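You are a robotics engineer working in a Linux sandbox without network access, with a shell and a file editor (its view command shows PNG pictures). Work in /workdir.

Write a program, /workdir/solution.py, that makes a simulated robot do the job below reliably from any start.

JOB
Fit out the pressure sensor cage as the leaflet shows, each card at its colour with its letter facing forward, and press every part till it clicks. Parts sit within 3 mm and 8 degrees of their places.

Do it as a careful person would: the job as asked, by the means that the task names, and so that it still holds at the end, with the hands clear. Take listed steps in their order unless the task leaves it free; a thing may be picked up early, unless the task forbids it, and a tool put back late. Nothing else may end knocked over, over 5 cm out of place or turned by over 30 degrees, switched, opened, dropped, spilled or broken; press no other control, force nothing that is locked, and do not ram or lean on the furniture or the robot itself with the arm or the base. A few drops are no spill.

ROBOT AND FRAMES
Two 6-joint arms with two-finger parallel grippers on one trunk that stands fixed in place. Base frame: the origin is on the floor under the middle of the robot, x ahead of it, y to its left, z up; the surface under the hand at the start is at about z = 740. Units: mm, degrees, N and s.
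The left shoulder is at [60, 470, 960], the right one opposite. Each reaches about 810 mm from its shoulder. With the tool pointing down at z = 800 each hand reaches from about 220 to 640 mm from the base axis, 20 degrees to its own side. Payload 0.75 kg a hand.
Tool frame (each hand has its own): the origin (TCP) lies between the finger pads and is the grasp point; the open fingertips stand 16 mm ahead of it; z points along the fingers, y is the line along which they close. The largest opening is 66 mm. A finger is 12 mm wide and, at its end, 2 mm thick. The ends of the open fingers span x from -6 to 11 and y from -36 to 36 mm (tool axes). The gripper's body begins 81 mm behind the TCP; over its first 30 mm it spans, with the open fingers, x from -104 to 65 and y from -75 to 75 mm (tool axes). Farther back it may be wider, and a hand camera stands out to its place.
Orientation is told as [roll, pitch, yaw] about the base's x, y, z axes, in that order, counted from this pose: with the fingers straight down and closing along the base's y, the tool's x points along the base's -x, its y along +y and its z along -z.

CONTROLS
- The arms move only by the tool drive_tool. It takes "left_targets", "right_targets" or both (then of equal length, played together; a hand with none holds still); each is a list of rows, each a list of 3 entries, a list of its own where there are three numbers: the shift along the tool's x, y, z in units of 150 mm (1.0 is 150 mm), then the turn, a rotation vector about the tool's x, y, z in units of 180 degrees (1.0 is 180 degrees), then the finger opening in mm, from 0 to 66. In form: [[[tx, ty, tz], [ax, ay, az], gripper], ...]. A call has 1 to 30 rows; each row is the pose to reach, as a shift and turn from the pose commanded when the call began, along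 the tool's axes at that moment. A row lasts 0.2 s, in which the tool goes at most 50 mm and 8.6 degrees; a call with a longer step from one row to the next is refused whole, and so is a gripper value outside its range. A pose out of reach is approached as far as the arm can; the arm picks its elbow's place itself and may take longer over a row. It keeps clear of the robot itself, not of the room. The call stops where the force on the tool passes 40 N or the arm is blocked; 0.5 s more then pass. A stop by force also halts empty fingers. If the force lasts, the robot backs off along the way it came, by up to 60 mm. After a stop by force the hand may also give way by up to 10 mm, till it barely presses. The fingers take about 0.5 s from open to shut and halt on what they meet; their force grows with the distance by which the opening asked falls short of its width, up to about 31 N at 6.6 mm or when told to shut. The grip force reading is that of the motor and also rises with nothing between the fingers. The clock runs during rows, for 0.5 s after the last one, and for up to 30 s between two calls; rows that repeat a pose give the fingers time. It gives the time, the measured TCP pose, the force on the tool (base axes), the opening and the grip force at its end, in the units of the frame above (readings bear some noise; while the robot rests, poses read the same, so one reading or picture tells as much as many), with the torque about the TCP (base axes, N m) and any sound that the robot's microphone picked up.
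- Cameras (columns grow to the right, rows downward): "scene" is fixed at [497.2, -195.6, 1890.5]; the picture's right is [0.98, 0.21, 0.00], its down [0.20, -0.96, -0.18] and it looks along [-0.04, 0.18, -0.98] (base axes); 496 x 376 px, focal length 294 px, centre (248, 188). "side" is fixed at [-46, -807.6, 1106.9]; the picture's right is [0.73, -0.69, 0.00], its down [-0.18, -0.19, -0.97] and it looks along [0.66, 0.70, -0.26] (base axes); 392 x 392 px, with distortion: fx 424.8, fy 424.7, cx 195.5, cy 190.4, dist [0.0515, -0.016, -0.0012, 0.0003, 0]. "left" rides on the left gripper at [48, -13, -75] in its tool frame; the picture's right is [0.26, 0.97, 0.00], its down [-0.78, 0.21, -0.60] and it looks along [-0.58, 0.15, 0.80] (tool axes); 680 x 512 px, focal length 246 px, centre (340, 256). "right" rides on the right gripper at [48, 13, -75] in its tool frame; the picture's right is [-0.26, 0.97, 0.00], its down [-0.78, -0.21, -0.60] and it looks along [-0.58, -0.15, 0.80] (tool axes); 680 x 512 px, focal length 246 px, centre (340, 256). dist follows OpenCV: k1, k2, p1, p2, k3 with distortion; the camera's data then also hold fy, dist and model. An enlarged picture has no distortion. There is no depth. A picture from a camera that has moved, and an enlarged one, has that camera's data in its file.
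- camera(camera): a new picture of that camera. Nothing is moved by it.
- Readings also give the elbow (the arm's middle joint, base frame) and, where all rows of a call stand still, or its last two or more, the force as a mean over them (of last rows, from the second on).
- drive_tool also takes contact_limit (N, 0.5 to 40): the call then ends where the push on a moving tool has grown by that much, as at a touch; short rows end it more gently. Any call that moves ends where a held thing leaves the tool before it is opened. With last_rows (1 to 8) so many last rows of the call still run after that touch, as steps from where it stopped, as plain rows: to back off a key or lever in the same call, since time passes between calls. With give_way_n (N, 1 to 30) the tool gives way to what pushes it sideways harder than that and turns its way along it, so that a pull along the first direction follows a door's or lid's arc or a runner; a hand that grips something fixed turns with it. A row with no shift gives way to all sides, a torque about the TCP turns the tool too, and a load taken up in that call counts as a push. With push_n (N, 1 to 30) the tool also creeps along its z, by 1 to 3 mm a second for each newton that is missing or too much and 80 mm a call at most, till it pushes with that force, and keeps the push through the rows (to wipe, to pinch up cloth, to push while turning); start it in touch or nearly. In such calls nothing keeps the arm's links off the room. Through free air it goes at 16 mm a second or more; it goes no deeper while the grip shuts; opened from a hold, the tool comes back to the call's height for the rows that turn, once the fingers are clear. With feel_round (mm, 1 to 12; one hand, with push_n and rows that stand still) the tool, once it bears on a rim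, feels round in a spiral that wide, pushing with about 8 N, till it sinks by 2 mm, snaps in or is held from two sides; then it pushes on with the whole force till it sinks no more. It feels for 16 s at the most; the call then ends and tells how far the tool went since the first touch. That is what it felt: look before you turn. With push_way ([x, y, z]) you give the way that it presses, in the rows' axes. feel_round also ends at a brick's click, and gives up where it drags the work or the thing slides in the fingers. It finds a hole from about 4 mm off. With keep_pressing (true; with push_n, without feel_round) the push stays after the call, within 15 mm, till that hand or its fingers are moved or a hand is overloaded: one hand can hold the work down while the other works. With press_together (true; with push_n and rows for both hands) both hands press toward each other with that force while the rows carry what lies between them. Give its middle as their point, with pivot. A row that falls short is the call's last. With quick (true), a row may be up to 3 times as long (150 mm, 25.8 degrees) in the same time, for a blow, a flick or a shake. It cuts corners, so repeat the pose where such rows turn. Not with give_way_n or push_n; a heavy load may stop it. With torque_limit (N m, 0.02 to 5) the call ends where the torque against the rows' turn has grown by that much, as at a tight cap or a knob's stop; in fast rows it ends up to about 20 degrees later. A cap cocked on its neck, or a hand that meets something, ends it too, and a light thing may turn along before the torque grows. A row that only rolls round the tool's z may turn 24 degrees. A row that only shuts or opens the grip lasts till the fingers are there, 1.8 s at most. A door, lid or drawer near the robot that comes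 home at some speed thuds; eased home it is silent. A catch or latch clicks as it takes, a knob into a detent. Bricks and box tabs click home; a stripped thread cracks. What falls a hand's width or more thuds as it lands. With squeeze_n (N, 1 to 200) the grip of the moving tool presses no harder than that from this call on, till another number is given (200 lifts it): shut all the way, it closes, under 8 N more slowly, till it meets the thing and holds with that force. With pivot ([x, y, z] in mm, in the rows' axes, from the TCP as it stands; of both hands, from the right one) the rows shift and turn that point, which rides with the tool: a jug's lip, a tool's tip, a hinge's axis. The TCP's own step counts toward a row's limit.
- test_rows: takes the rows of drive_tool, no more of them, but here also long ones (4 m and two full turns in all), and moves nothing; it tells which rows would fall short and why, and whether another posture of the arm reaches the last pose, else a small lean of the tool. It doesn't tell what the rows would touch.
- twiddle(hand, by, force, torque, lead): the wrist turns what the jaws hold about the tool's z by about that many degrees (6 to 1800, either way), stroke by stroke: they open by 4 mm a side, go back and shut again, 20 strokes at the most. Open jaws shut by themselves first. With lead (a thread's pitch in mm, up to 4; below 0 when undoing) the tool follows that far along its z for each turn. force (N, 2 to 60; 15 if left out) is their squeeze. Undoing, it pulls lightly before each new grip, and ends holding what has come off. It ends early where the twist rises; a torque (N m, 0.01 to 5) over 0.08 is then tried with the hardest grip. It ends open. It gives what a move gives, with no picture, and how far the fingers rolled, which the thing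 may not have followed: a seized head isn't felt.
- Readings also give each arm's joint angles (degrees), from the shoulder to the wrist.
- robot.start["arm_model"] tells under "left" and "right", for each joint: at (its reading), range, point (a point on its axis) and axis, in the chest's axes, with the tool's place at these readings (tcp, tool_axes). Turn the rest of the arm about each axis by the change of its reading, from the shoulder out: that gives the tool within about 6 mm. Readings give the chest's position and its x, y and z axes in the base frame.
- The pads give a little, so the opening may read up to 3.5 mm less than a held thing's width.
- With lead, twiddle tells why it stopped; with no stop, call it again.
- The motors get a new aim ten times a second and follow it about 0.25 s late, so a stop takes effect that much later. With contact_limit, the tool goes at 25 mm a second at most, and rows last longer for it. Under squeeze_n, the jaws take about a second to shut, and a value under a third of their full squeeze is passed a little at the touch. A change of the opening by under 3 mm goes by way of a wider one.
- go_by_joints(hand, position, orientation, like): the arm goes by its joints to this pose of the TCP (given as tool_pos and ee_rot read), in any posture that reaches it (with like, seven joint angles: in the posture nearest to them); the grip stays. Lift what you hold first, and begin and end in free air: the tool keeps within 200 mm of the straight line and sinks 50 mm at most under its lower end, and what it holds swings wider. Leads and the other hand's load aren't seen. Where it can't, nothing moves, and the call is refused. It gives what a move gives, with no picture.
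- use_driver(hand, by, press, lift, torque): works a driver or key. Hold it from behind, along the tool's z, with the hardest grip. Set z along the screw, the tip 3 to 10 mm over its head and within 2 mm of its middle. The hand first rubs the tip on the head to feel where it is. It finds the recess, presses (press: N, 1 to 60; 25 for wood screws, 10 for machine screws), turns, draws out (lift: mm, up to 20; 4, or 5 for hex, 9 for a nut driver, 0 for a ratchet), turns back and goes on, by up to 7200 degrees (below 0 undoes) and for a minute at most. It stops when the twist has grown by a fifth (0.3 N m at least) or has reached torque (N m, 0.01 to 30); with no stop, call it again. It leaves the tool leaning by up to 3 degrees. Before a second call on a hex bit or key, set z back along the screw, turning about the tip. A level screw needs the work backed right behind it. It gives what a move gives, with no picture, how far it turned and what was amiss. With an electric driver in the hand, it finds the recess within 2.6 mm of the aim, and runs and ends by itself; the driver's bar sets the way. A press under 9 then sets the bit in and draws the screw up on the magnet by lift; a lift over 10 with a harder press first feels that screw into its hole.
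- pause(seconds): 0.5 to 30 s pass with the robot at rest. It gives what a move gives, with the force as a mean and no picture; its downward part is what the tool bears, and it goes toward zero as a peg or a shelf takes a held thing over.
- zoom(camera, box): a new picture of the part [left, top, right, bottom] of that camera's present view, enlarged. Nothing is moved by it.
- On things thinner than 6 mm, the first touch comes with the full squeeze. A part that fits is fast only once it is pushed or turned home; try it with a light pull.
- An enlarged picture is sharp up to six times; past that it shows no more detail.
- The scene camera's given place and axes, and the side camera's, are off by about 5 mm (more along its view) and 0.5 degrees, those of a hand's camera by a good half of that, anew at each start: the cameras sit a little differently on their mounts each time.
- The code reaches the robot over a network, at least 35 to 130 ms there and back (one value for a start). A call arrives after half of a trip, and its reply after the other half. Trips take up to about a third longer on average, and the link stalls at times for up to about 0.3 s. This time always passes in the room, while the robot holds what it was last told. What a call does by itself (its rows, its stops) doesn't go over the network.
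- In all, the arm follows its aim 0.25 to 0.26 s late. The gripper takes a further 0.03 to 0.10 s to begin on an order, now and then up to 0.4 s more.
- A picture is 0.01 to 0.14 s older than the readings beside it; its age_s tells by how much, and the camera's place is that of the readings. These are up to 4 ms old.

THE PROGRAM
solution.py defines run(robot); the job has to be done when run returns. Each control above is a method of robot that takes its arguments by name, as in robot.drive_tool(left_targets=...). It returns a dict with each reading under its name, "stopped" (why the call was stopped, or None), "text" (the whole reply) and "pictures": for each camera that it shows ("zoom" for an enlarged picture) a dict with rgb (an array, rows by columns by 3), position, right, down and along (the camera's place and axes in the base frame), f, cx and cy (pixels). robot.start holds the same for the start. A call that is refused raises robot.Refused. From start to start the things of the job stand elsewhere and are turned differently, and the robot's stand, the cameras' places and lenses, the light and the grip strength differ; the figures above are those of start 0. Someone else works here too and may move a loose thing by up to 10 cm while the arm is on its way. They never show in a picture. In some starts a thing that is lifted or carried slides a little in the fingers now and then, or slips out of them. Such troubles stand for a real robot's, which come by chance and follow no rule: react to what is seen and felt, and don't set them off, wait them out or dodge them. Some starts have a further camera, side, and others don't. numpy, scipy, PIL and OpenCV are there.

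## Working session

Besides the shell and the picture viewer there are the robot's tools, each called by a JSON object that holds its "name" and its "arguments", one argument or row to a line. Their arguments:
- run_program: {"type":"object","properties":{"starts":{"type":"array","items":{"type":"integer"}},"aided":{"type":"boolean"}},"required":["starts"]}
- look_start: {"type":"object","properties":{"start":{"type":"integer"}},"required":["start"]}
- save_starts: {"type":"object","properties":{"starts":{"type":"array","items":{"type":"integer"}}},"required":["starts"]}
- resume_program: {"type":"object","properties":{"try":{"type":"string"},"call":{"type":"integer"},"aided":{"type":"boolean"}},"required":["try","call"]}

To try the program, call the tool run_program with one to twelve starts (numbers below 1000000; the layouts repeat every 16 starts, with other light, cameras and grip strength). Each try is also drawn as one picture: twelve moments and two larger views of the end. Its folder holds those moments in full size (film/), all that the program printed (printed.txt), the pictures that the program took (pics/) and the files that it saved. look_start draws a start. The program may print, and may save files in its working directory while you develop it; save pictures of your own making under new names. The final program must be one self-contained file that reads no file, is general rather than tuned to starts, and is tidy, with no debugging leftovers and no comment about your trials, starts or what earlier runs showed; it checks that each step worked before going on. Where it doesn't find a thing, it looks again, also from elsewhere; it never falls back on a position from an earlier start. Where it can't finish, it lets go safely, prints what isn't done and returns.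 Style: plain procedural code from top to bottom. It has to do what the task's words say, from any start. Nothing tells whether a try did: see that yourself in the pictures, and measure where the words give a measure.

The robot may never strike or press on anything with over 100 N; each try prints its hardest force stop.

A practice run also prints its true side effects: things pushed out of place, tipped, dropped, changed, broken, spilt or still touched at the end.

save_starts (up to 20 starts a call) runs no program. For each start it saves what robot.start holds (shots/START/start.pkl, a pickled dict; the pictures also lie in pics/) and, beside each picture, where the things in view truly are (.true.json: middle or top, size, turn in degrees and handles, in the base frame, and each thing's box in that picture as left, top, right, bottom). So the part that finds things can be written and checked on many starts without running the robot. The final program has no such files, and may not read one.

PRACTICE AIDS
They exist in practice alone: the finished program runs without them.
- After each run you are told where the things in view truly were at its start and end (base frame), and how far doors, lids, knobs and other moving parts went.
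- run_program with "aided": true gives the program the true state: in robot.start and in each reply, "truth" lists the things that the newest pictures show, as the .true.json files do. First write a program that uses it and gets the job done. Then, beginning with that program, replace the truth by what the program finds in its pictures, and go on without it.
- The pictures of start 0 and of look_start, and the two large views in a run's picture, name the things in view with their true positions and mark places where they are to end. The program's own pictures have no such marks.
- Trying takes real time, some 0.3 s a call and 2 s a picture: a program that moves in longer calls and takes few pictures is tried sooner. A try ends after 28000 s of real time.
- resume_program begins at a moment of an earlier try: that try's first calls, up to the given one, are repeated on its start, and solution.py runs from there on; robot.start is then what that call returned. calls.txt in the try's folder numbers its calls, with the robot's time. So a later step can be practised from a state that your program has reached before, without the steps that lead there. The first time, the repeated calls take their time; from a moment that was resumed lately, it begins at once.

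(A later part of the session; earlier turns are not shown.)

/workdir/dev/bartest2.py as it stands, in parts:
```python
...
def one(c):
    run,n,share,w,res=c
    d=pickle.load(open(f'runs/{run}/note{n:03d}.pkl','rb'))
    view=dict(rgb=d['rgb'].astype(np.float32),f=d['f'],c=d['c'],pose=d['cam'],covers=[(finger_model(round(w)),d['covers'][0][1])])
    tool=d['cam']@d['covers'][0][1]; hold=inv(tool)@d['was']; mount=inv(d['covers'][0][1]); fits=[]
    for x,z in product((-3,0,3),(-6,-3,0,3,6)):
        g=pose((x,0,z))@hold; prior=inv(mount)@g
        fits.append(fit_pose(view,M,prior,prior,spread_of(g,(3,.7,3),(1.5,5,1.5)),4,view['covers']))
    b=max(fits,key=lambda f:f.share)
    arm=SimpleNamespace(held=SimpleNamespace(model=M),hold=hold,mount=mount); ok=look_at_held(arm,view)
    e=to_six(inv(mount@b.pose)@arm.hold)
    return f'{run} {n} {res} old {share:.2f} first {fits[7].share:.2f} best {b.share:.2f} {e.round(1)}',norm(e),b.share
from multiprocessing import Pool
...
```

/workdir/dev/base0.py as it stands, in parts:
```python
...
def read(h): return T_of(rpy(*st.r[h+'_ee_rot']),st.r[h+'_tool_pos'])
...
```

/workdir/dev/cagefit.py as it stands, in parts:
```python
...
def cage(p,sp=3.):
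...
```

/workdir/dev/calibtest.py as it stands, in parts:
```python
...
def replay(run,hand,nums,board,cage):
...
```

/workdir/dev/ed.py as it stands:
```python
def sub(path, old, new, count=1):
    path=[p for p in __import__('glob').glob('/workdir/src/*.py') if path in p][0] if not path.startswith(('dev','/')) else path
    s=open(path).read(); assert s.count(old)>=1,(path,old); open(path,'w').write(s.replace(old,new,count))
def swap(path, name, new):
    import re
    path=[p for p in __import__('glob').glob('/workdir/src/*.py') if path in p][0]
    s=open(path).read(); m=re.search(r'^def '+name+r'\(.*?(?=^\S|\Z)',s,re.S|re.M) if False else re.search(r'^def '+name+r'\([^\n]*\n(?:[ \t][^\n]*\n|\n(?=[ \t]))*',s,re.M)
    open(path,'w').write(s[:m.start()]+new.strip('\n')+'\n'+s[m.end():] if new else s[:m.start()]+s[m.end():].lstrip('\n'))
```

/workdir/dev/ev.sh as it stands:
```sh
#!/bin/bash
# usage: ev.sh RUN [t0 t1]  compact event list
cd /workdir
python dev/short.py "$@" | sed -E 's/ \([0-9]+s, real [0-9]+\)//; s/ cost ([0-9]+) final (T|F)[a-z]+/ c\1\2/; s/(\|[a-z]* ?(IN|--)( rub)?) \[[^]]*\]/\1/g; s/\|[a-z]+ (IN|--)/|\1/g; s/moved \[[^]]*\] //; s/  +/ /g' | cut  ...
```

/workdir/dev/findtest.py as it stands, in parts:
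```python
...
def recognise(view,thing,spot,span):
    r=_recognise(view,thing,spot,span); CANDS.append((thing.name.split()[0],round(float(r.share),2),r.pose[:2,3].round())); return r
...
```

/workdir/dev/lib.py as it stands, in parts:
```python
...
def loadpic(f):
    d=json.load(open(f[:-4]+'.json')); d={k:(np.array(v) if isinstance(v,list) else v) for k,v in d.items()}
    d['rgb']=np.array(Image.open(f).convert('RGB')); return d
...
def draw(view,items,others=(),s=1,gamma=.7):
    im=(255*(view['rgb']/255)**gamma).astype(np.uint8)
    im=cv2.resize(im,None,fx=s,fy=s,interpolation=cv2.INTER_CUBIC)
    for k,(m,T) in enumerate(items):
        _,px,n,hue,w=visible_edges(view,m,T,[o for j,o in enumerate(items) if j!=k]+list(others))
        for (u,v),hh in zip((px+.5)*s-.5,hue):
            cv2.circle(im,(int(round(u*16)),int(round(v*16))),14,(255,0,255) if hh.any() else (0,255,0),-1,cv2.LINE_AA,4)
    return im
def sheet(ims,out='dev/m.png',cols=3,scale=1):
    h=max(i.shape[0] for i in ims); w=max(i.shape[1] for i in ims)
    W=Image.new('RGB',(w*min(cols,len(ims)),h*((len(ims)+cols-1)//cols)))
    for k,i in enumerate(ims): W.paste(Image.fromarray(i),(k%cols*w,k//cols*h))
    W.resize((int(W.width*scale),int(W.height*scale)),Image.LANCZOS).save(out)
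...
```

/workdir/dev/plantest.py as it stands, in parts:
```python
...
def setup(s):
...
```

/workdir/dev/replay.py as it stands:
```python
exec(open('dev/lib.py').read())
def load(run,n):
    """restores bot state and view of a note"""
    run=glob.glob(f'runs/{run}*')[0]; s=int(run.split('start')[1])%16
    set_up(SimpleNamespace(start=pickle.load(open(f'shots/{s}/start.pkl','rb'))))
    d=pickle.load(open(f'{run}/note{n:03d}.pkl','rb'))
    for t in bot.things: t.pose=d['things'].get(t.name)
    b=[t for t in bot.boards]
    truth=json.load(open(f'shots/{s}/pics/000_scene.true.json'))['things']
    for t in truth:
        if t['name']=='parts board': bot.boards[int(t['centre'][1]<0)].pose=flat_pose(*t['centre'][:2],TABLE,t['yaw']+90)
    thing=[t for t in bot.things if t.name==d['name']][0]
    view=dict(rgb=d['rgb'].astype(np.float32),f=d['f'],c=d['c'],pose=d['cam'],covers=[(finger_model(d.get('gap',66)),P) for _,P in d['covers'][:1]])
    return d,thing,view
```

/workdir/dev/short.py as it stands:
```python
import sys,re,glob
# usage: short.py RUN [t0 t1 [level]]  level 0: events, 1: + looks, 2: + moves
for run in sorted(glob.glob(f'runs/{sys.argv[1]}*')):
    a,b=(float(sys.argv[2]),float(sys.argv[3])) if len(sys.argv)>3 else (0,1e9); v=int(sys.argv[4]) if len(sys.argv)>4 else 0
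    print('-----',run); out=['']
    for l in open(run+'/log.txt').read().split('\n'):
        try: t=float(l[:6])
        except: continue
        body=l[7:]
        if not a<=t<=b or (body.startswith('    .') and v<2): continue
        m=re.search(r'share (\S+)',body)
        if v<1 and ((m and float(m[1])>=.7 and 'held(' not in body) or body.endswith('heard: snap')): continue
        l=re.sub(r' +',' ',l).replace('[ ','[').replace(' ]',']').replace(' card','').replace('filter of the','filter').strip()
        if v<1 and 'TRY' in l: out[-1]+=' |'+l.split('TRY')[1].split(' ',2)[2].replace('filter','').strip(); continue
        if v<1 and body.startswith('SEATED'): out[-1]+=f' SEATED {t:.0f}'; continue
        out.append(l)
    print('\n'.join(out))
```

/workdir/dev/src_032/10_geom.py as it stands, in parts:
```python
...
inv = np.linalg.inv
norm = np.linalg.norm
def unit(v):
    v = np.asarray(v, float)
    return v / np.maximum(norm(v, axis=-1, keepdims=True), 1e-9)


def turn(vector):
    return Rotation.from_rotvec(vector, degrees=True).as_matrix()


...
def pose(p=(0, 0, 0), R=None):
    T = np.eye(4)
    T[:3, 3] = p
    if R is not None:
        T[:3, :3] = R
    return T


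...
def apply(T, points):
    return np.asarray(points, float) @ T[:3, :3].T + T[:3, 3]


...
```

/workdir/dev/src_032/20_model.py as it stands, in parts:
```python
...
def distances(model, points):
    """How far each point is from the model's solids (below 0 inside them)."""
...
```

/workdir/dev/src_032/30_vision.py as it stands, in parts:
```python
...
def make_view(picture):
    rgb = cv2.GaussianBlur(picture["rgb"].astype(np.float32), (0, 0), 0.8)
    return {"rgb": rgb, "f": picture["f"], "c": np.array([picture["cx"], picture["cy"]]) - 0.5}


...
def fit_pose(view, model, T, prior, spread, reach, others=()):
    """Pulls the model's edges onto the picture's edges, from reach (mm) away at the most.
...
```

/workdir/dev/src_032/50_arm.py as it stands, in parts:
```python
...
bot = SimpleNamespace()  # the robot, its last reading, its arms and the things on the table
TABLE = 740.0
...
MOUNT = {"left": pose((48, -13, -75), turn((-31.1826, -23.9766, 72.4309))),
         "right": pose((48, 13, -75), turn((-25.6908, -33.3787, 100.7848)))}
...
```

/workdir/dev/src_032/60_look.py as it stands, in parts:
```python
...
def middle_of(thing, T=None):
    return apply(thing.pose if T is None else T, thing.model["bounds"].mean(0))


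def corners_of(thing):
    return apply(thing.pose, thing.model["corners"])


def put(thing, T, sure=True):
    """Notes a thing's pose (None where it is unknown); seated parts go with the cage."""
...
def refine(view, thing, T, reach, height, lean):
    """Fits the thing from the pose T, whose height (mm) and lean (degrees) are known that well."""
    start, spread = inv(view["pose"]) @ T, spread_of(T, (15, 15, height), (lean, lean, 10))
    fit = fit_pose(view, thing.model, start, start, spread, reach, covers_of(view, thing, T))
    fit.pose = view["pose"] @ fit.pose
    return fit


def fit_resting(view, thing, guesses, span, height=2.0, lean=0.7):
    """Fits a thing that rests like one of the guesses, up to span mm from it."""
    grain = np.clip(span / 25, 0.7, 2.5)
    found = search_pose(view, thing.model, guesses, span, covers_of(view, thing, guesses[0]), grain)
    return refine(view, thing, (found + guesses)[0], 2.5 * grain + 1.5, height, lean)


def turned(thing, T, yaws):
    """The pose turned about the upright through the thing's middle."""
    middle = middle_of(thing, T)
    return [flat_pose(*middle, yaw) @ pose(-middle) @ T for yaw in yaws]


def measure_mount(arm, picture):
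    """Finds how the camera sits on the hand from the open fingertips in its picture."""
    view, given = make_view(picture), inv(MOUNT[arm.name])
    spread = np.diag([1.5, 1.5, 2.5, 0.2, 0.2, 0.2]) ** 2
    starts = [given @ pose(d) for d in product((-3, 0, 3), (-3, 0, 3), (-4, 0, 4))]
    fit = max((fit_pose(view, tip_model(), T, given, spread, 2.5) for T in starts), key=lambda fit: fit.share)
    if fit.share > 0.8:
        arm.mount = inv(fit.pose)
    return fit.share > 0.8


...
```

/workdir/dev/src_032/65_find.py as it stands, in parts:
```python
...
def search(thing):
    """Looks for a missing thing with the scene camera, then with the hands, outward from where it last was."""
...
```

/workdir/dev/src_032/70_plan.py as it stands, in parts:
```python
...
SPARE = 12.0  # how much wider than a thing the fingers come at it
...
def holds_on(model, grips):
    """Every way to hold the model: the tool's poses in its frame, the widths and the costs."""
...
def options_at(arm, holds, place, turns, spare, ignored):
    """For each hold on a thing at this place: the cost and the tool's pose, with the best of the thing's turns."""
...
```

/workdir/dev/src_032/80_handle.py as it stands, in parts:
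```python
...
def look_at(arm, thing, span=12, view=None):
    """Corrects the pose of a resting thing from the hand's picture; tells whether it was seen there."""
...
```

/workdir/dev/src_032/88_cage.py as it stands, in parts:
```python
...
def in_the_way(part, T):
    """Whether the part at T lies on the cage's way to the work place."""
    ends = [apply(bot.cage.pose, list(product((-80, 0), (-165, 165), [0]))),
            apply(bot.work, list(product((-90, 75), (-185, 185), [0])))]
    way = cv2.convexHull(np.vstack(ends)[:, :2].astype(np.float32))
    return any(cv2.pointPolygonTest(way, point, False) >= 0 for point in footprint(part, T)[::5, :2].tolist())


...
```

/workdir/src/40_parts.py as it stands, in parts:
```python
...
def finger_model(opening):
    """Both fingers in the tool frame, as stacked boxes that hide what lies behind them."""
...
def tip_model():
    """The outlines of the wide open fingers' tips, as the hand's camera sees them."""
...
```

```bash
cd /workdir; export OMP_NUM_THREADS=1; cat > dev/t1.py <<'E'
exec(open('dev/lib.py').read())
def fitm(h,pic,grid=(3,3,4),n=1,spr=(1.5,1.5,2.5)):
    view, given = make_view(pic), inv(MOUNT[h])
    spread = np.diag([*spr, 0.2, 0.2, 0.2]) ** 2
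    r=np.arange(-n,n+1)
    starts = [given @ pose(d) for d in product(r*grid[0],r*grid[1],r*grid[2])]
    return view,max((fit_pose(view, tip_model(), T, given, spread, 2.5) for T in starts), key=lambda fit: fit.share)
if __name__=='__main__':
    pic=loadpic('runs/032_start85/pics/000_right.png'); ims=[]
    for n in (1,2):
        v,f=fitm('right',pic,n=n); print(f.share,(inv(f.pose)-MOUNT['right'])[:3,3]); ims.append(draw(v,[(tip_model(),f.pose)],s=2)[400:,200:1200])
    sheet(ims,cols=1)
E
python dev/t1.py
```

```text
0.609280288731062 [-1.59 -2.98 -4.53]
1.0 [-4.13 -5.4   1.2 ]
```

View /workdir/dev/m.png

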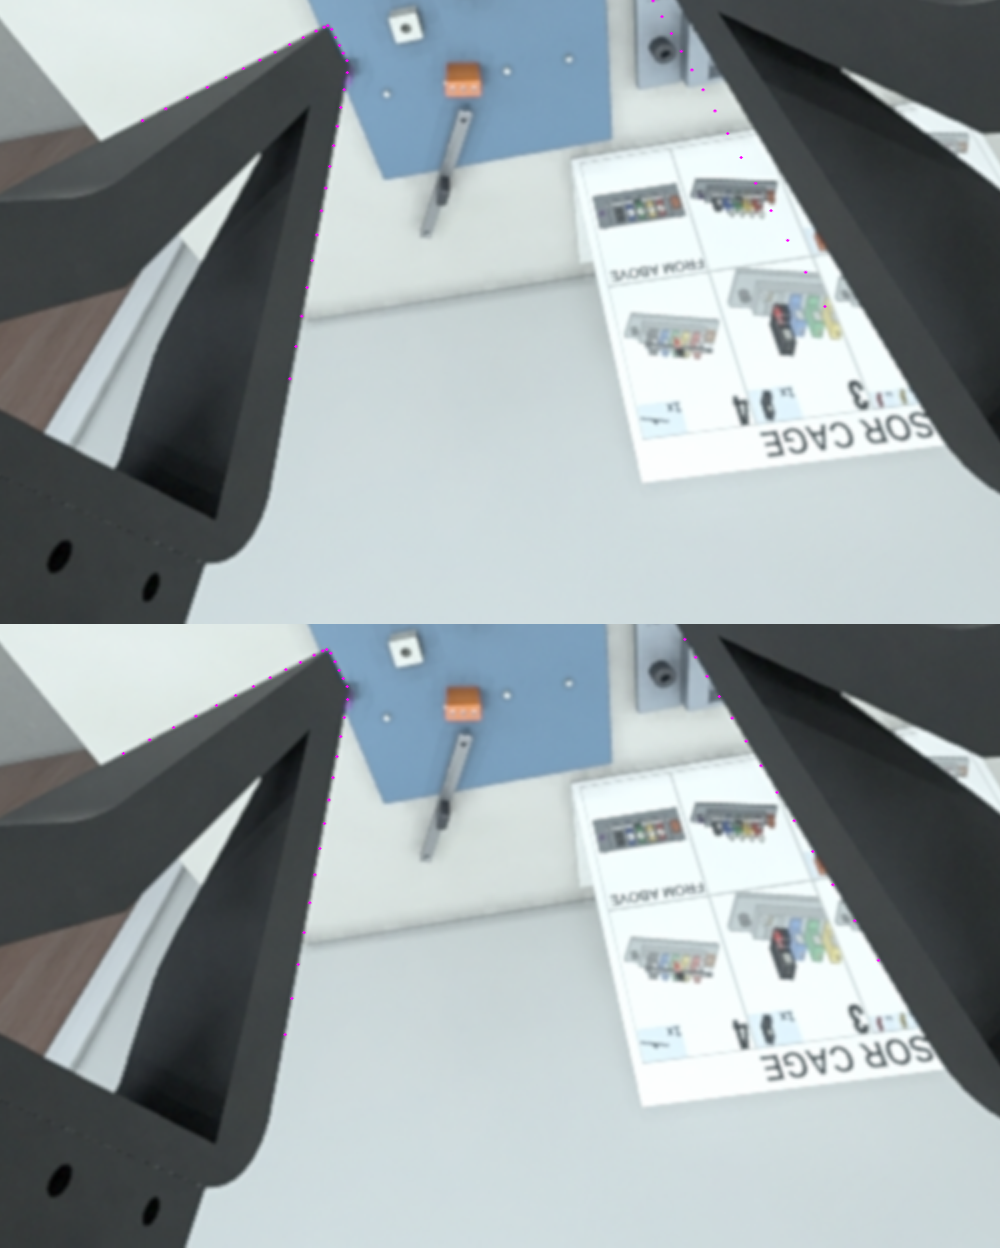

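```bash
cd /workdir; export OMP_NUM_THREADS=1
python - <<'E'
exec(open('dev/ed.py').read())
sub('60_','spread = np.diag([1.5, 1.5, 2.5, 0.2, 0.2, 0.2]) ** 2','spread = np.diag([2.5, 2.5, 3, 0.2, 0.2, 0.2]) ** 2')
sub('60_','product((-3, 0, 3), (-3, 0, 3), (-4, 0, 4))]','product(range(-9, 10, 3), range(-9, 10, 3), range(-8, 9, 4))]')
E
cat > dev/t1.py <<'E'
exec(open('dev/lib.py').read())
def one(f):
    h='left' if 'left' in f else 'right'; run=os.path.dirname(f)
    pic=loadpic(f'{run}/pics/000_{h}.png'); old=pickle.load(open(f,'rb'))['mount']
    view, given = make_view(pic), inv(MOUNT[h]); t=time.time()
    spread = np.diag([2.5, 2.5, 3, 0.2, 0.2, 0.2]) ** 2
    starts = [given @ pose(d) for d in product(range(-9, 10, 3), range(-9, 10, 3), range(-8, 9, 4))]
    fits=sorted((fit_pose(view, tip_model(), T, given, spread, 2.5) for T in starts), key=lambda fit: -fit.share)
    b=fits[0]; same=[f for f in fits if norm((inv(f.pose)-inv(b.pose))[:3,3])<1]; other=[f for f in fits if norm((inv(f.pose)-inv(b.pose))[:3,3])>=1]
    return run,h,b.share,len(same),other[0].share,(inv(b.pose)-old)[:3,3],(inv(b.pose)-MOUNT[h])[:3,3],time.time()-t
from multiprocessing import Pool
R=Pool(2).map(one,sorted(glob.glob('runs/0[23][0-9]*/sights_*.pkl')))
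for r in R:
    if r[2]<.97 or r[3]<4 or r[4]>.8 or norm(r[5])>.3: print(*[np.round(x,2) if not isinstance(x,str) else x for x in r])
print(np.std([r[6] for r in R],0),np.mean([r[6] for r in R],0),np.mean([r[7] for r in R]))
E
time python dev/t1.py
```

```text
runs/026_start51 right 1.0 18 0.9 [-0.28 -0.06  0.2 ] [ 2.25  3.5  -5.2 ] 1.51
runs/027_start49 left 0.98 36 0.8 [ 0.02 -0.02 -0.07] [ 1.22 -1.98 -3.25] 1.56
runs/027_start67 right 0.97 29 0.74 [ 0.04  0.   -0.06] [ 0.38  0.07 -0.62] 1.56
runs/028_start56 left 1.0 52 0.78 [ 0.28 -0.05 -0.14] [-2.44  0.41  0.71] 1.56
runs/028_start56 right 1.0 28 0.8 [ 0.02  0.   -0.05] [ 1.85  0.47 -1.37] 1.56
runs/028_start59 right 1.0 12 0.89 [ 2.42  2.7  -7.06] [ 6.48 -0.23 -5.07] 1.58
runs/028_start60 left 1.0 52 0.89 [ 0.06 -0.03 -0.05] [-0.94 -2.77  0.46] 1.53
runs/030_start72 right 0.98 32 0.82 [-0.3  -0.09  0.29] [-0.69 -0.98 -0.68] 1.56
runs/030_start73 left 0.96 18 0.85 [ 0.05  0.01 -0.14] [ 3.18 -0.1  -4.46] 1.56
runs/030_start73 right 1.0 57 0.71 [ 0.22  0.06 -0.2 ] [-0.34  2.45  0.77] 1.57
runs/030_start74 right 1.0 24 0.74 [ 0.35  0.06 -0.27] [-0.28 -0.61  5.36] 1.54
runs/030_start76 right 1.0 32 0.85 [ 0.03  0.02 -0.04] [ 0.44  2.16 -0.66] 1.49
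runs/030_start77 right 1.0 21 0.79 [ 0.27  0.04 -0.35] [ 3.01 -0.39 -3.49] 1.59
runs/030_start79 right 1.0 36 0.76 [-0.25 -0.06  0.24] [-2.31 -1.17 -1.04] 1.58
runs/031_start89 left 0.99 26 0.86 [-0.3   0.07  0.24] [-0.78  0.61 -2.26] 1.58
runs/031_start89 right 1.0 39 0.73 [-0.22 -0.07  0.22] [-1.58 -0.4  -1.96] 1.57
runs/032_start81 left 1.0 42 0.91 [-0.01  0.    0.01] [-2.16  0.39 -1.34] 1.6
runs/032_start81 right 0.98 29 0.73 [ 0.22  0.03 -0.31] [ 2.84  0.15 -1.43] 1.66
runs/032_start83 right 1.0 24 0.83 [-0.2  -0.02  0.12] [ 2.91  3.05 -3.01] 1.6
runs/032_start84 right 1.0 26 0.73 [ 0.37  0.04 -0.49] [ 4.07 -2.26 -3.23] 1.62
runs/032_start85 right 1.0 37 0.74 [-4.16 -5.44  1.25] [-4.16 -5.44  1.25] 1.63
runs/032_start86 right 1.0 31 0.85 [ 0.05  0.01 -0.08] [ 2.78  0.93 -1.24] 1.63
runs/032_start87 right 1.0 29 0.81 [ 0.24  0.03 -0.16] [-0.21  0.69 -1.86] 1.68
runs/032_start92 right 1.0 42 0.75 [-0.28 -0.03  0.15] [-0.15  2.35 -2.06] 1.7
runs/032_start95 left 1.0 29 0.75 [-0.3   0.06  0.27] [ 3.9  -1.74 -1.68] 1.59
[2.33 1.75 2.53] [ 0.46  0.27 -0.31] 1.5730583422324236
real	0m57.677s
user	1m47.500s
sys	0m0.258s
```

```bash
cd /workdir; export OMP_NUM_THREADS=1; cat > dev/t1.py <<'E'
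exec(open('dev/replay.py').read())
def cases():
    for f in sorted(glob.glob('runs/0[23][0-9]*/log.txt')):
        run=f.split('/')[1]
        if int(run[:3])<26 or run in('032_start85','028_start59'): continue
        w=66
        for l in open(f):
            m=re.search(r' w ([\d.]+)',l)
            if m and '    .' in l: w=float(m[1])
            m=re.search(r'#(\d+) (inspect|look)\S* lock bar share (\S+)',l)
            if m: yield run,int(m[1]),m[2],float(m[3]),w
def one(c):
    run,n,kind,share,w=c
    d,thing,view=load(run,n); view['covers']=[(finger_model(round(w)),view['covers'][0][1])]
    thing.pose=d['was']
    if kind=='inspect': fit=recognise(view,thing,middle_of(thing),25)
    else: fit=fit_resting(view, thing, turned(thing, thing.pose,(0, -4, 4, -8, 8)), 12, lean=1.5)
    e=middle_of(thing,fit.pose)-middle_of(thing,d['T'])
    return run,n,kind,share,round(fit.share,2),e.round(1)
from multiprocessing import Pool
R=Pool(2).map(one,list(cases()))
for k in('inspect','look'): print(k,np.percentile([r[3] for r in R if r[2]==k],[0,10,50]),np.percentile([r[4] for r in R if r[2]==k],[0,10,50]))
for r in R:
    if r[4]<.8 or norm(r[5])>1: print(*r)
E
time python dev/t1.py; time python dev/findtest.py
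```

```text
inspect [0.84 0.88 0.96] [0.77 0.92 0.96]
look [0.72 0.86 0.96] [0.51 0.83 0.96]
026_start48 130 look 0.72 0.51 [ 0.8 -0.5 -1.2]
026_start48 131 look 0.72 0.56 [-0.  -7.   0.6]
027_start53 50 inspect 0.84 0.92 [-3.3 -0.2  4.7]
027_start53 51 look 0.83 0.72 [-3.5  1.7  0. ]
027_start53 92 look 0.93 0.69 [-0.7 -0.3 -3.4]
028_start56 91 inspect 0.88 0.77 [ 1.8  0.3 -2.3]
030_start72 55 inspect 0.87 0.96 [-1.  -0.3  1.4]
030_start72 60 look 0.88 0.76 [-0.6  0.2 -0.1]
030_start76 14 inspect 0.91 0.93 [-0.3 -0.1  1. ]
030_start78 51 look 0.8 0.71 [ 1.6 -0.2 -1.6]
032_start81 89 look 0.84 0.77 [-0.5 -1.6 -2.8]
0 13s off [-2. -3.] 
1 13s off [-1. -2.] 
2 9s  MISSING filter o 0.47[ 877. -245.] 0.97[408. -65.] 0.85[ 362. -234.] off [9. 7.] [filter lies] [fuse c lies] 
3 11s off [-2. -2.] [filter lies] 
4 11s off [ 6. -1.] 
5 16s off [-6. -7.] 
6 11s off [-4.  6.] [termin lies] [fuse c lies] 
7 12s off [4. 2.] 
8 20s off [11.  1.] 
9 16s off [ -8. -13.] [termin lies] 
10 11s off [ 6. -8.] 
11 15s off [ 3. -1.] 
12 14s off [2. 2.] 
13 10s off [11.  3.] [fuse c lies] 
14 16s off [  3. -11.] 
15 18s off [-2.  5.] 
real	0m25.900s
user	0m48.066s
sys	0m1.974s

real	2m15.:00s
user	4m0.805s
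sys	0m6.859s
```

```bash
cd /workdir; export OMP_NUM_THREADS=1; cat > dev/t2.py <<'E'
exec(open('dev/t1.py').read().split('from multiprocessing')[0])
ims=[]
for c in cases():
    run,n,kind,share,w=c
    if (run,n) not in [('026_start48',130),('027_start53',50),('027_start53',51),('027_start53',92),('030_start78',51),('032_start81',89)]: continue
    d,thing,view=load(run,n); view['covers']=[(finger_model(round(w)),view['covers'][0][1])]
    thing.pose=d['was']
    if kind=='inspect': T=recognise(view,thing,middle_of(thing),25).pose
    else: look_at(SimpleNamespace(held=None),thing,view=view); T=thing.pose
    print(run,n,refine(view,thing,T,2,2,2).share,T[:3,3],d['T'][:3,3],T[2,:3],d['T'][2,:3])
    im=draw(view,[(thing.model,inv(view['pose'])@T)],view['covers']); cv2.putText(im,f'{run} {n}',(5,20),0,.6,(255,255,0),2); ims.append(im)
sheet(ims,cols=3,scale=.85)
E
python dev/t2.py
```

```text
026_start48 130 0.44228958328775536 [571.71  58.92 780.78] [571.99  49.51 782.84] [-0.   -0.01  1.  ] [ 0.   -0.05  1.  ]
027_start53 50 0.9184138792492685 [ 717.74 -414.71  746.88] [ 721.18 -414.81  742.2 ] [-0.03  0.06  1.  ] [-0.04  0.05  1.  ]
027_start53 51 0.9574578871055629 [ 717.88 -414.37  748.27] [ 719.62 -415.11  743.61] [-0.02  0.07  1.  ] [-0.03  0.04  1.  ]
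027_start53 92 0.9194809178167037 [325.73 -47.56 782.85] [325.73 -47.56 782.85] [-0.12  0.03  0.99] [-0.12  0.03  0.99]
030_start78 51 0.9532100829186786 [ 665.13 -431.21  746.86] [ 667.11 -430.64  743.89] [-0.02  0.05  1.  ] [-0.04  0.03  1.  ]
032_start81 89 0.7742429932695205 [331.37 -33.24 776.34] [331.78 -31.61 779.13] [ 0.01 -0.01  1.  ] [ 0.   -0.01  1.  ]
```

View /workdir/dev/m.png

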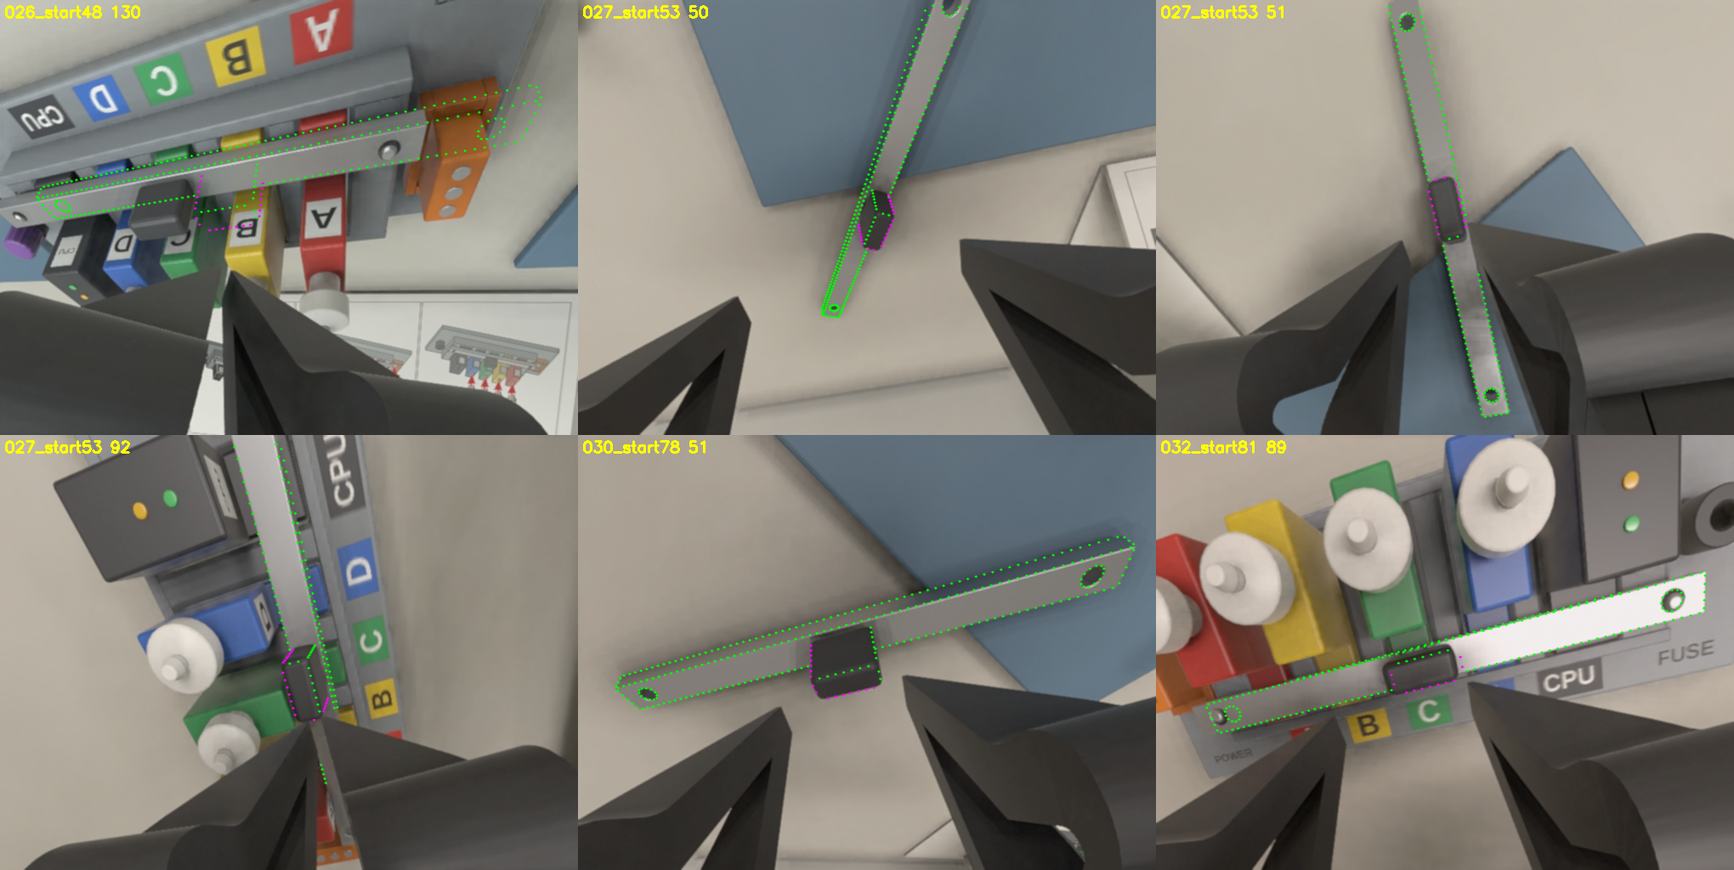

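```bash
cd /workdir
for r in runs/02[4-7]_* runs/03*; do [ -f $r/log.txt ] || continue; awk -v r=$(basename $r) '/TROUBLE/ {print r, $0}' $r/log.txt | cut -c1-110 | awk '{k=$0; sub(/^[^ ]+ +[0-9.]+ /,"",k); if(!(k in s)){s[k]=1; printf "%s | ", (n++? k: $1" "k)}} END{if(n)print ""}' | sed 's/TROUBLE //g'; done; ls -d runs/02[4-7]_* runs/03* | wc -l
```

```text
024_start32 the cage is not where it was | the terminal block is not where it was | the fingers did not get round the terminal block | 
024_start34 the black card slipped | the black card is not where it was | the black card is not to be found | there is no way to take the black card | 
024_start41 the cage is not where it was | 
024_start45 the green card slipped | the filter of the red card slipped | 
026_start51 the filter of the red card is not where it was | the fingers did not get round the filter of the yellow card | 
026_start54 there is no way to take the terminal block | 
027_start70 the green card slipped | the black card slipped | 
030_start72 the cage is not where it was | the fingers did not get round the lock bar | 
030_start73 there is no way to take hold of the cage | 
030_start74 there is no way to take hold of the cage | 
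030_start75 there is no way to take hold of the cage | the filter of the blue card is not where it was | 
030_start76 there is no way to push the cage | 
030_start79 there is no way to push the cage | 
031_start89 the fingers did not get round the filter of the green card | 
032_start80 the black card slipped | there is no way to take the black card | 
032_start82 the fuse carrier is not where it was | there is no way to take the fuse carrier | 
032_start84 the filter of the green card is not where it was | 
032_start85 the lock bar slipped | the lock bar has to be taken anew | the lock bar is not where it was | the fingers missed the lock bar | there is no way to take the lock bar | the fingers did not get round the cage | the cage is not where it was | 
032_start86 there is no way to take the terminal block | 
032_start95 the yellow card slipped | the left hand was stopped on its way | the lock bar slipped | 
38
```

```bash
cd /workdir; export OMP_NUM_THREADS=1; dev/ev.sh 032_start86 | grep -B6 -A8 "no way"; dev/ev.sh 032_start95 | grep -B8 -A8 "stopped on"; grep -B12 -A3 "hand was stopped on" runs/032_start95/log.txt | cut -c1-170
```

```text
405.3 == filter yellow right c1T w 21 tilts 1 1 to [378. -2.] |IN rub SEATED 436
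439.6 INSPECTED filter green (array([741., -332., 757.]), array([0.02, -0. , 1.]))
439.6 == filter green right c21T w 21 tilts 36 35 to [375. -44.] |IN SEATED 477
483.7 INSPECTED filter blue (array([345., -279., 757.]), array([0.01, 0.01, 1.]))
483.7 == filter blue right c1T w 21 tilts 1 1 to [371. -69.] |-- rub |IN rub SEATED 521
520.8 == terminal block None
520.8 TROUBLE there is no way to take the terminal block
533.6 #76 FIND scene termin:[434 -216 748]
539.6 INSPECTED terminal block (array([434., -215., 749.]), array([0. , 1. , -0.01]))
539.6 == terminal block right c146F w 32 tilts 1 0 to [332. -345.]
572.3 INSPECTED terminal block (array([328., -342., 749.]), array([-0., -1., 0.]))
572.3 == terminal block right c92F w 32 tilts 50 40 to [470. -11.]
615.4 INSPECTED terminal block (array([469., -0., 758.]), array([-0., -0., 1.]))
615.4 == terminal block left c17T w 32 tilts 20 20 to [373. 81.] |IN SEATED 646
652.8 INSPECTED fuse carrier (array([385., -287., 748.]), array([-1., 0., -0.]))
128.0 INSPECTED cage (array([348., -31., 765.]), array([-0., 0., 1.]))
135.0 INSPECTED red (array([591., 322., 785.]), array([0.01, -0. , 1.]))
135.0 == red left c1T w 18 tilts 0 0 to [373. 37.] |IN rub SEATED 165
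167.6 INSPECTED yellow (array([592., 222., 785.]), array([0.01, -0. , 1.]))
167.6 == yellow left c18T w 18 tilts 5 5 to [368. 2.]
180.0 TROUBLE the yellow slipped
180.0 #25 held(0.42) yellow share 0.86 at [591.6 222.6 751.3] up 1.0
180.0 ! drive_tool stopped in row 1 (left hand): the held thing left the tool; the commanded pose is now the measured one
182.0 TROUBLE the left hand was stopped on its way
186.8 #26 FIND scene yellow:[592 221 785]
193.8 INSPECTED yellow (array([592., 222., 785.]), array([0.01, -0. , 1.]))
193.8 == yellow left c18T w 18 tilts 5 5 to [368. 2.] |IN SEATED 223
226.3 INSPECTED green (array([591., 373., 785.]), array([0., -0., 1.]))
226.3 == green left c16T w 44 tilts 5 5 to [366. -33.] |IN rub SEATED 264
267.4 INSPECTED blue (array([591., 272., 785.]), array([0. , -0.01, 1.]))
267.4 == blue left c18T w 44 tilts 15 15 to [364. -65.] |IN SEATED 298
301.3 INSPECTED black (array([593., 171., 782.]), array([0., 0., 1.]))
 167.6 == yellow card left cost 18 final True w 18 tilts 5 5 to [368.   2.] (2s, real 264)
 172.8     . l move/travel 6 [595.4 220.5 866. ] F [-5.4  3.  -0.2] w 29.9  sag [ 0.  -0.6 -0.4  0.7 -0.  -0. ]
 172.8 #24 look yellow card share 0.94 moved [ 0.1 -0.  -0.   0.1 -0.   0.1] at [592.2 222.3 748.4] up 1.0
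 174.2     . l move/approach 3 [598.9 222.  847.7] F [-3.4  1.6  0.5] w 29.9 
 175.3     . l move/approach 3 [599.4 222.3 834.5] F [-4.7  1.8  0.9] w 29.9 
 176.5     . l move/approach 3 [603.5 220.4 822.4] F [-0.2 -0.9  0.8] w 29.9 
 177.3     . l nudge/settle 1 [601.3 221.4 820.7] F [ 2.1 -0.9  0.8] w 29.9 
 178.8     . l set_opening/grip 4 [600.9 221.7 820.5] F [-1.6  1.3  3.2] w 16.8 
 180.0 TROUBLE the yellow card slipped
 180.0     . l move/take 3 [599.3 221.8 839.2] F [ 3.7 -1.9 -0.2] w 4.6 
 180.0 #25 held(0.42) yellow card share 0.86 moved [  2.7   0.7 -16.3   0.4  -1.7   0.1] at [591.6 222.6 751.3] up 1.0
 180.0   ! drive_tool stopped in row 1 (left hand): the held thing left the tool; the commanded pose is now the measured one
 182.0 TROUBLE the left hand was stopped on its way
 182.0     . l move/travel 18 [598.2 221.7 840. ] F [-2.9  2.5 -0.5] w 0.3  sag [ 0.2 -0.6 -0.   0.6  0.1 -0.2]
 183.2     . l set_opening/free_hand 2 [599.3 221.8 840.3] F [ 0.5 -0.7 -0.3] w 11.7 
 186.8     . RESYNC left [-0.84  0.    0.    0.41  1.03 -1.18]
```

```bash
cd /workdir; export OMP_NUM_THREADS=1; cat > dev/dropgen.py <<'E'
# makes plausible resting poses of slipped or moved parts: dev/drops.pkl
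_n=__name__; __name__='x'; exec(open('dev/plantest.py').read()); __name__=_n
def env_dist(P,part):
    d=P[:,2]-TABLE
    for t in bot.things:
        if t is not part and t.pose is not None and norm(t.pose[:3,3]-P[0])<t.model['radius']+2*part.model['radius']:
            d=np.minimum(d,distances(t.model,apply(inv(t.pose),P)))
    return d
def env_points(part,c):
    out=[]
    for t in bot.things:
        if t is part or t.pose is None: continue
        out.append(corners_of(t))
        if t.name=='parts board':
            for lo,hi,_ in t.model['boxes'][1:]:
                out.append(apply(t.pose,[(x,y,hi[2]) for x in np.linspace(lo[0],hi[0],2+int((hi-lo)[0]/4)) for y in np.linspace(lo[1],hi[1],2+int((hi-lo)[1]/5))]))
    P=np.vstack(out); return P[norm(P-c,axis=1)<2*part.model['radius']+60]
def com(m):
    lo,hi=m['bounds']; P=np.random.RandomState(0).uniform(lo,hi,(6000,3)); return P[distances(m,P)<0].mean(0)
def grad(f,P):
    return unit(np.stack([f(P+.05*e)-f(P-.05*e) for e in np.eye(3)],1))
def drop(part,xy,R):
    from scipy.optimize import nnls
    m=part.model; c=com(m); C=m['corners']; C=C[::max(1,len(C)//350)]; rg=norm(C-c,axis=1).mean()
    T=pose((*xy,900),R)@pose(-c); E=env_points(part,np.r_[xy,770])
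    def gap(T): return min(env_dist(apply(T,C),part).min(),distances(m,apply(inv(T),E)).min() if len(E) else 99)
    while gap(T)>.5: T=pose(-Z*max(.4,gap(T)*.8))@T
    for it in range(260):
        g=apply(T,c); P=apply(T,C); d=env_dist(P,part); k=np.argsort(d)[:60]; k=k[d[k]<2.5]
        pts=[P[k]]; ns=[grad(lambda p:env_dist(p,part),P[k]) if len(k) else np.zeros((0,3))]; ds=[d[k]]
        if len(E):
            L=apply(inv(T),E); e=distances(m,L); k=np.argsort(e)[:30]; k=k[e[k]<2.5]
            if len(k): pts.append(E[k]); ns.append(-grad(lambda p:distances(m,p),L[k])@T[:3,:3].T); ds.append(e[k])
        pts,ns,ds=np.vstack(pts),np.vstack(ns),np.concatenate(ds); v=np.r_[0,0,-1.2,0,0,0]
        if len(ds):
            t1=unit(np.cross(ns,[.3,.5,.81])); t2=np.cross(ns,t1)
            N=np.vstack([ns+.4*t for t in(t1,-t1,t2,-t2)]); A=np.c_[N,np.cross(np.tile(pts-g,(4,1)),N)/rg]; b=np.tile(np.maximum(ds,-.3),4)
            # min |u-v|^2 s.t. A u + b >= 0
            Ee=np.vstack([A.T,-(b+A@v)]); f=np.r_[np.zeros(6),1]; lam=nnls(Ee,f,maxiter=3000)[0]; r=Ee@lam-f
            if abs(r[6])<1e-9: break
            v=v-r[:6]/r[6]
        if norm(v)<.012: break
        v*=min(1,1.5/norm(v))*(3 if norm(v)<.3 else 1)
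        T=pose(g+v[:3],turn(np.degrees(v[3:]/rg)))@pose(-g)@T
    return T,gap(T)
def scene(s,k,poses=None):
    setup(s)
    for i,p in enumerate(bot.parts):
        if i<k: p.seated=True; p.pose=bot.cage.pose@p.seat
        elif p.pose is not None and in_the_way(p,p.pose): p.pose=None
    return bot.parts[k]
def make(seed):
    rng=np.random.RandomState(seed); s,k=rng.randint(16),rng.randint(12); part=scene(s,k)
    if part.pose is None: return None
    a,b=middle_of(part)[:2],apply(bot.cage.pose@part.seat,[0,0,0])[:2]
    if rng.rand()<.7:
        kind='slip'; xy=a+rng.uniform(0,.9)*(b-a)+rng.normal(0,30,2)
        R=Rotation.random(random_state=rng).as_matrix() if rng.rand()<.7 and k!=5 else turn(rng.normal(0,20,3))@part.pose[:3,:3]
    else:
        kind='move'; t=rng.uniform(0,6.3); xy=a+rng.uniform(40,100)*np.array([np.cos(t),np.sin(t)]); R=turn(Z*rng.uniform(-30,30))@part.pose[:3,:3]
    try: T,g=drop(part,xy,R)
    except Exception as e: return None
    return dict(seed=seed,s=s,k=k,kind=kind,T=T,gap=g)
if __name__=='__main__':
    from multiprocessing import Pool
    R=[r for r in Pool(2).map(make,range(int(sys.argv[1]))) if r and abs(r['gap'])<1.5]; pickle.dump(R,open('dev/drops.pkl','wb')); print(len(R))
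    for r in R[:25]: p=scene(r['s'],r['k']); print(r['kind'],p.name[:8],middle_of(p,r['T']).round(),r['T'][2,:3],round(r['gap'],2))
E
time python dev/dropgen.py 400
```

```text
385
move fuse car [ 607. -466.  765.] [0. 0. 1.] 0.0
slip filter o [ 420. -278.  751.] [0.06 1.   0.  ] 0.0
move filter o [ 444. -139.  757.] [-0. -0.  1.] 0.0
slip filter o [430.  55. 750.] [ 0.96  0.29 -0.  ] 0.0
slip filter o [366.  40. 831.] [0.37 0.86 0.34] -0.28
move black ca [505. 196. 773.] [ 0. -0.  1.] 0.0
move black ca [630. 224. 773.] [-0.  0.  1.] 0.0
slip lock bar [ 617. -404.  765.] [-0.  0.  1.] -0.0
slip black ca [527. 135. 766.] [ 0.86 -0.   -0.51] 0.0
slip red card [515. 279. 772.] [ 0.47  0.88 -0.01] 0.04
move fuse car [ 503. -233.  765.] [0. 0. 1.] 0.0
slip red card [481.  55. 749.] [ 0.  1. -0.] -0.0
move filter o [ 604. -311.  765.] [-0.  0.  1.] 0.0
slip lock bar [ 669. -286.  765.] [-0. -0.  1.] -0.0
slip filter o [ 611. -241.  758.] [0.12 0.99 0.  ] 0.0
slip yellow c [593. 218. 774.] [-1. -0. -0.] 0.0
slip blue car [437.  63. 769.] [-0.61 -0.79 -0.06] 0.0
slip lock bar [ 500. -195.  788.] [-0.06  0.31  0.95] 0.0
move terminal [ 539. -421.  758.] [ 0. -0.  1.] 0.0
slip filter o [ 534. -277.  758.] [-0.34 -0.94  0.  ] 0.0
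slip black ca [500.  80. 753.] [ 0. -1.  0.] -0.0
move filter o [ 468. -251.  787.] [0. 0. 1.] -0.85
slip blue car [353. -64. 812.] [0. 0. 1.] 0.01
slip terminal [ 579. -186.  756.] [-0.  1.  0.] 0.0
slip filter o [ 420. -135.  752.] [ 0.78 -0.53  0.33] 0.0
real	1m41.788s
user	3m10.247s
sys	0m0.299s
```

```bash
cd /workdir; export OMP_NUM_THREADS=1; cat > dev/covertest.py <<'E'
_m=__name__; __name__='x'; exec(open('dev/dropgen.py').read()); __name__=_m
DROPS=pickle.load(open('dev/drops.pkl','rb')); HOLDS={}
def stage_up(r):
    p=scene(r['s'],r['k']); put(p,r['T']); key=p.name.split()[0]
    if key not in HOLDS: HOLDS[key]=holds_on(p.model,p.grips)
    p.holds=HOLDS[key]; return p
def label(r,p): return f"{r['seed']} {r['kind']} {p.name[:8]} {middle_of(p,r['T']).round()} {r['T'][2,:3].round(1)}"
def quick(r):
    p=stage_up(r)
    def best(ign): return min((options_at(a,p.holds,p.pose,p.turns,SPARE,ign)[0]+p.holds[2]).min() for a in bot.arms)
    c=best([p])
    if np.isfinite(c): return 'ok',label(r,p)
    return 'crowd' if np.isfinite(best([t for t in bot.parts if not t.seated])) else 'free' if np.isfinite(best(bot.things)) else 'reach',label(r,p)
if __name__=='__main__':
    from multiprocessing import Pool
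    R=Pool(2).map(quick,DROPS); import collections; print(collections.Counter((r['kind'],x[0]) for r,x in zip(DROPS,R)))
    for x in sorted(R):
        if x[0] in('free','reach'): print(*x)
E
time python dev/covertest.py
```

```text
Counter({('slip', 'ok'): 252, ('move', 'ok'): 97, ('slip', 'free'): 15, ('slip', 'reach'): 10, ('slip', 'crowd'): 5, ('move', 'crowd'): 3, ('move', 'reach'): 3})
free 111 slip black ca [377. -44. 789.] [0.1 1.  0. ]
free 125 slip green ca [427.  61. 759.] [ 0.4  0.9 -0.3]
free 131 slip filter o [385. -50. 784.] [ 0.7 -0.6 -0.5]
free 137 slip filter o [402.  25. 751.] [-0.3  1.  -0. ]
free 182 slip filter o [ 402. -120.  752.] [ 0.9 -0.1  0.3]
free 210 slip filter o [364.  -4. 828.] [ 1.   0.2 -0. ]
free 211 slip filter o [401.  38. 752.] [0.9 0.2 0.3]
free 215 slip terminal [ 413. -163.  748.] [-0.  1. -0.]
free 226 slip terminal [284.  11. 774.] [-0.4 -0.9 -0.2]
free 268 slip filter o [ 402. -140.  752.] [-0.5  0.8  0.3]
free 36 slip green ca [396.  14. 769.] [ 0.7  0.2 -0.7]
free 362 slip filter o [402. -75. 750.] [ 1.  -0.2  0. ]
free 381 slip fuse car [ 404. -125.  749.] [-0.7  0.7  0. ]
free 62 slip filter o [ 409. -109.  750.] [ 0.2 -1.   0. ]
free 95 slip filter o [367. -46. 828.] [ 0.6 -0.8  0.1]
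reach 141 slip yellow c [620. 208. 763.] [ 0.7  0.6 -0.4]
reach 144 slip terminal [ 741. -294.  748.] [ 0. -1.  0.]
reach 18 slip blue car [437.  63. 769.] [-0.6 -0.8 -0.1]
reach 183 slip yellow c [600. 217. 810.] [ 0.6  0.3 -0.8]
reach 221 move filter o [ 747. -104.  757.] [ 0. -0.  1.]
reach 222 slip blue car [417.  70. 766.] [-0.5 -0.8  0. ]
reach 274 slip green ca [552. 287. 770.] [-0.7  0.7 -0. ]
reach 275 move terminal [ 862. -342.  758.] [-0. -0.  1.]
reach 317 move terminal [ 839. -353.  758.] [-0. -0.  1.]
reach 319 slip yellow c [604. 203. 769.] [-0.6 -0.8  0. ]
reach 321 slip terminal [412.  85. 755.] [ 0.5  0.9 -0. ]
reach 397 slip black ca [634. 114. 753.] [ 0.  1. -0.]
reach 94 slip green ca [401.  93. 773.] [-0.8 -0.6 -0. ]
real	1m27.437s
user	2m51.112s
sys	0m0.316s
```

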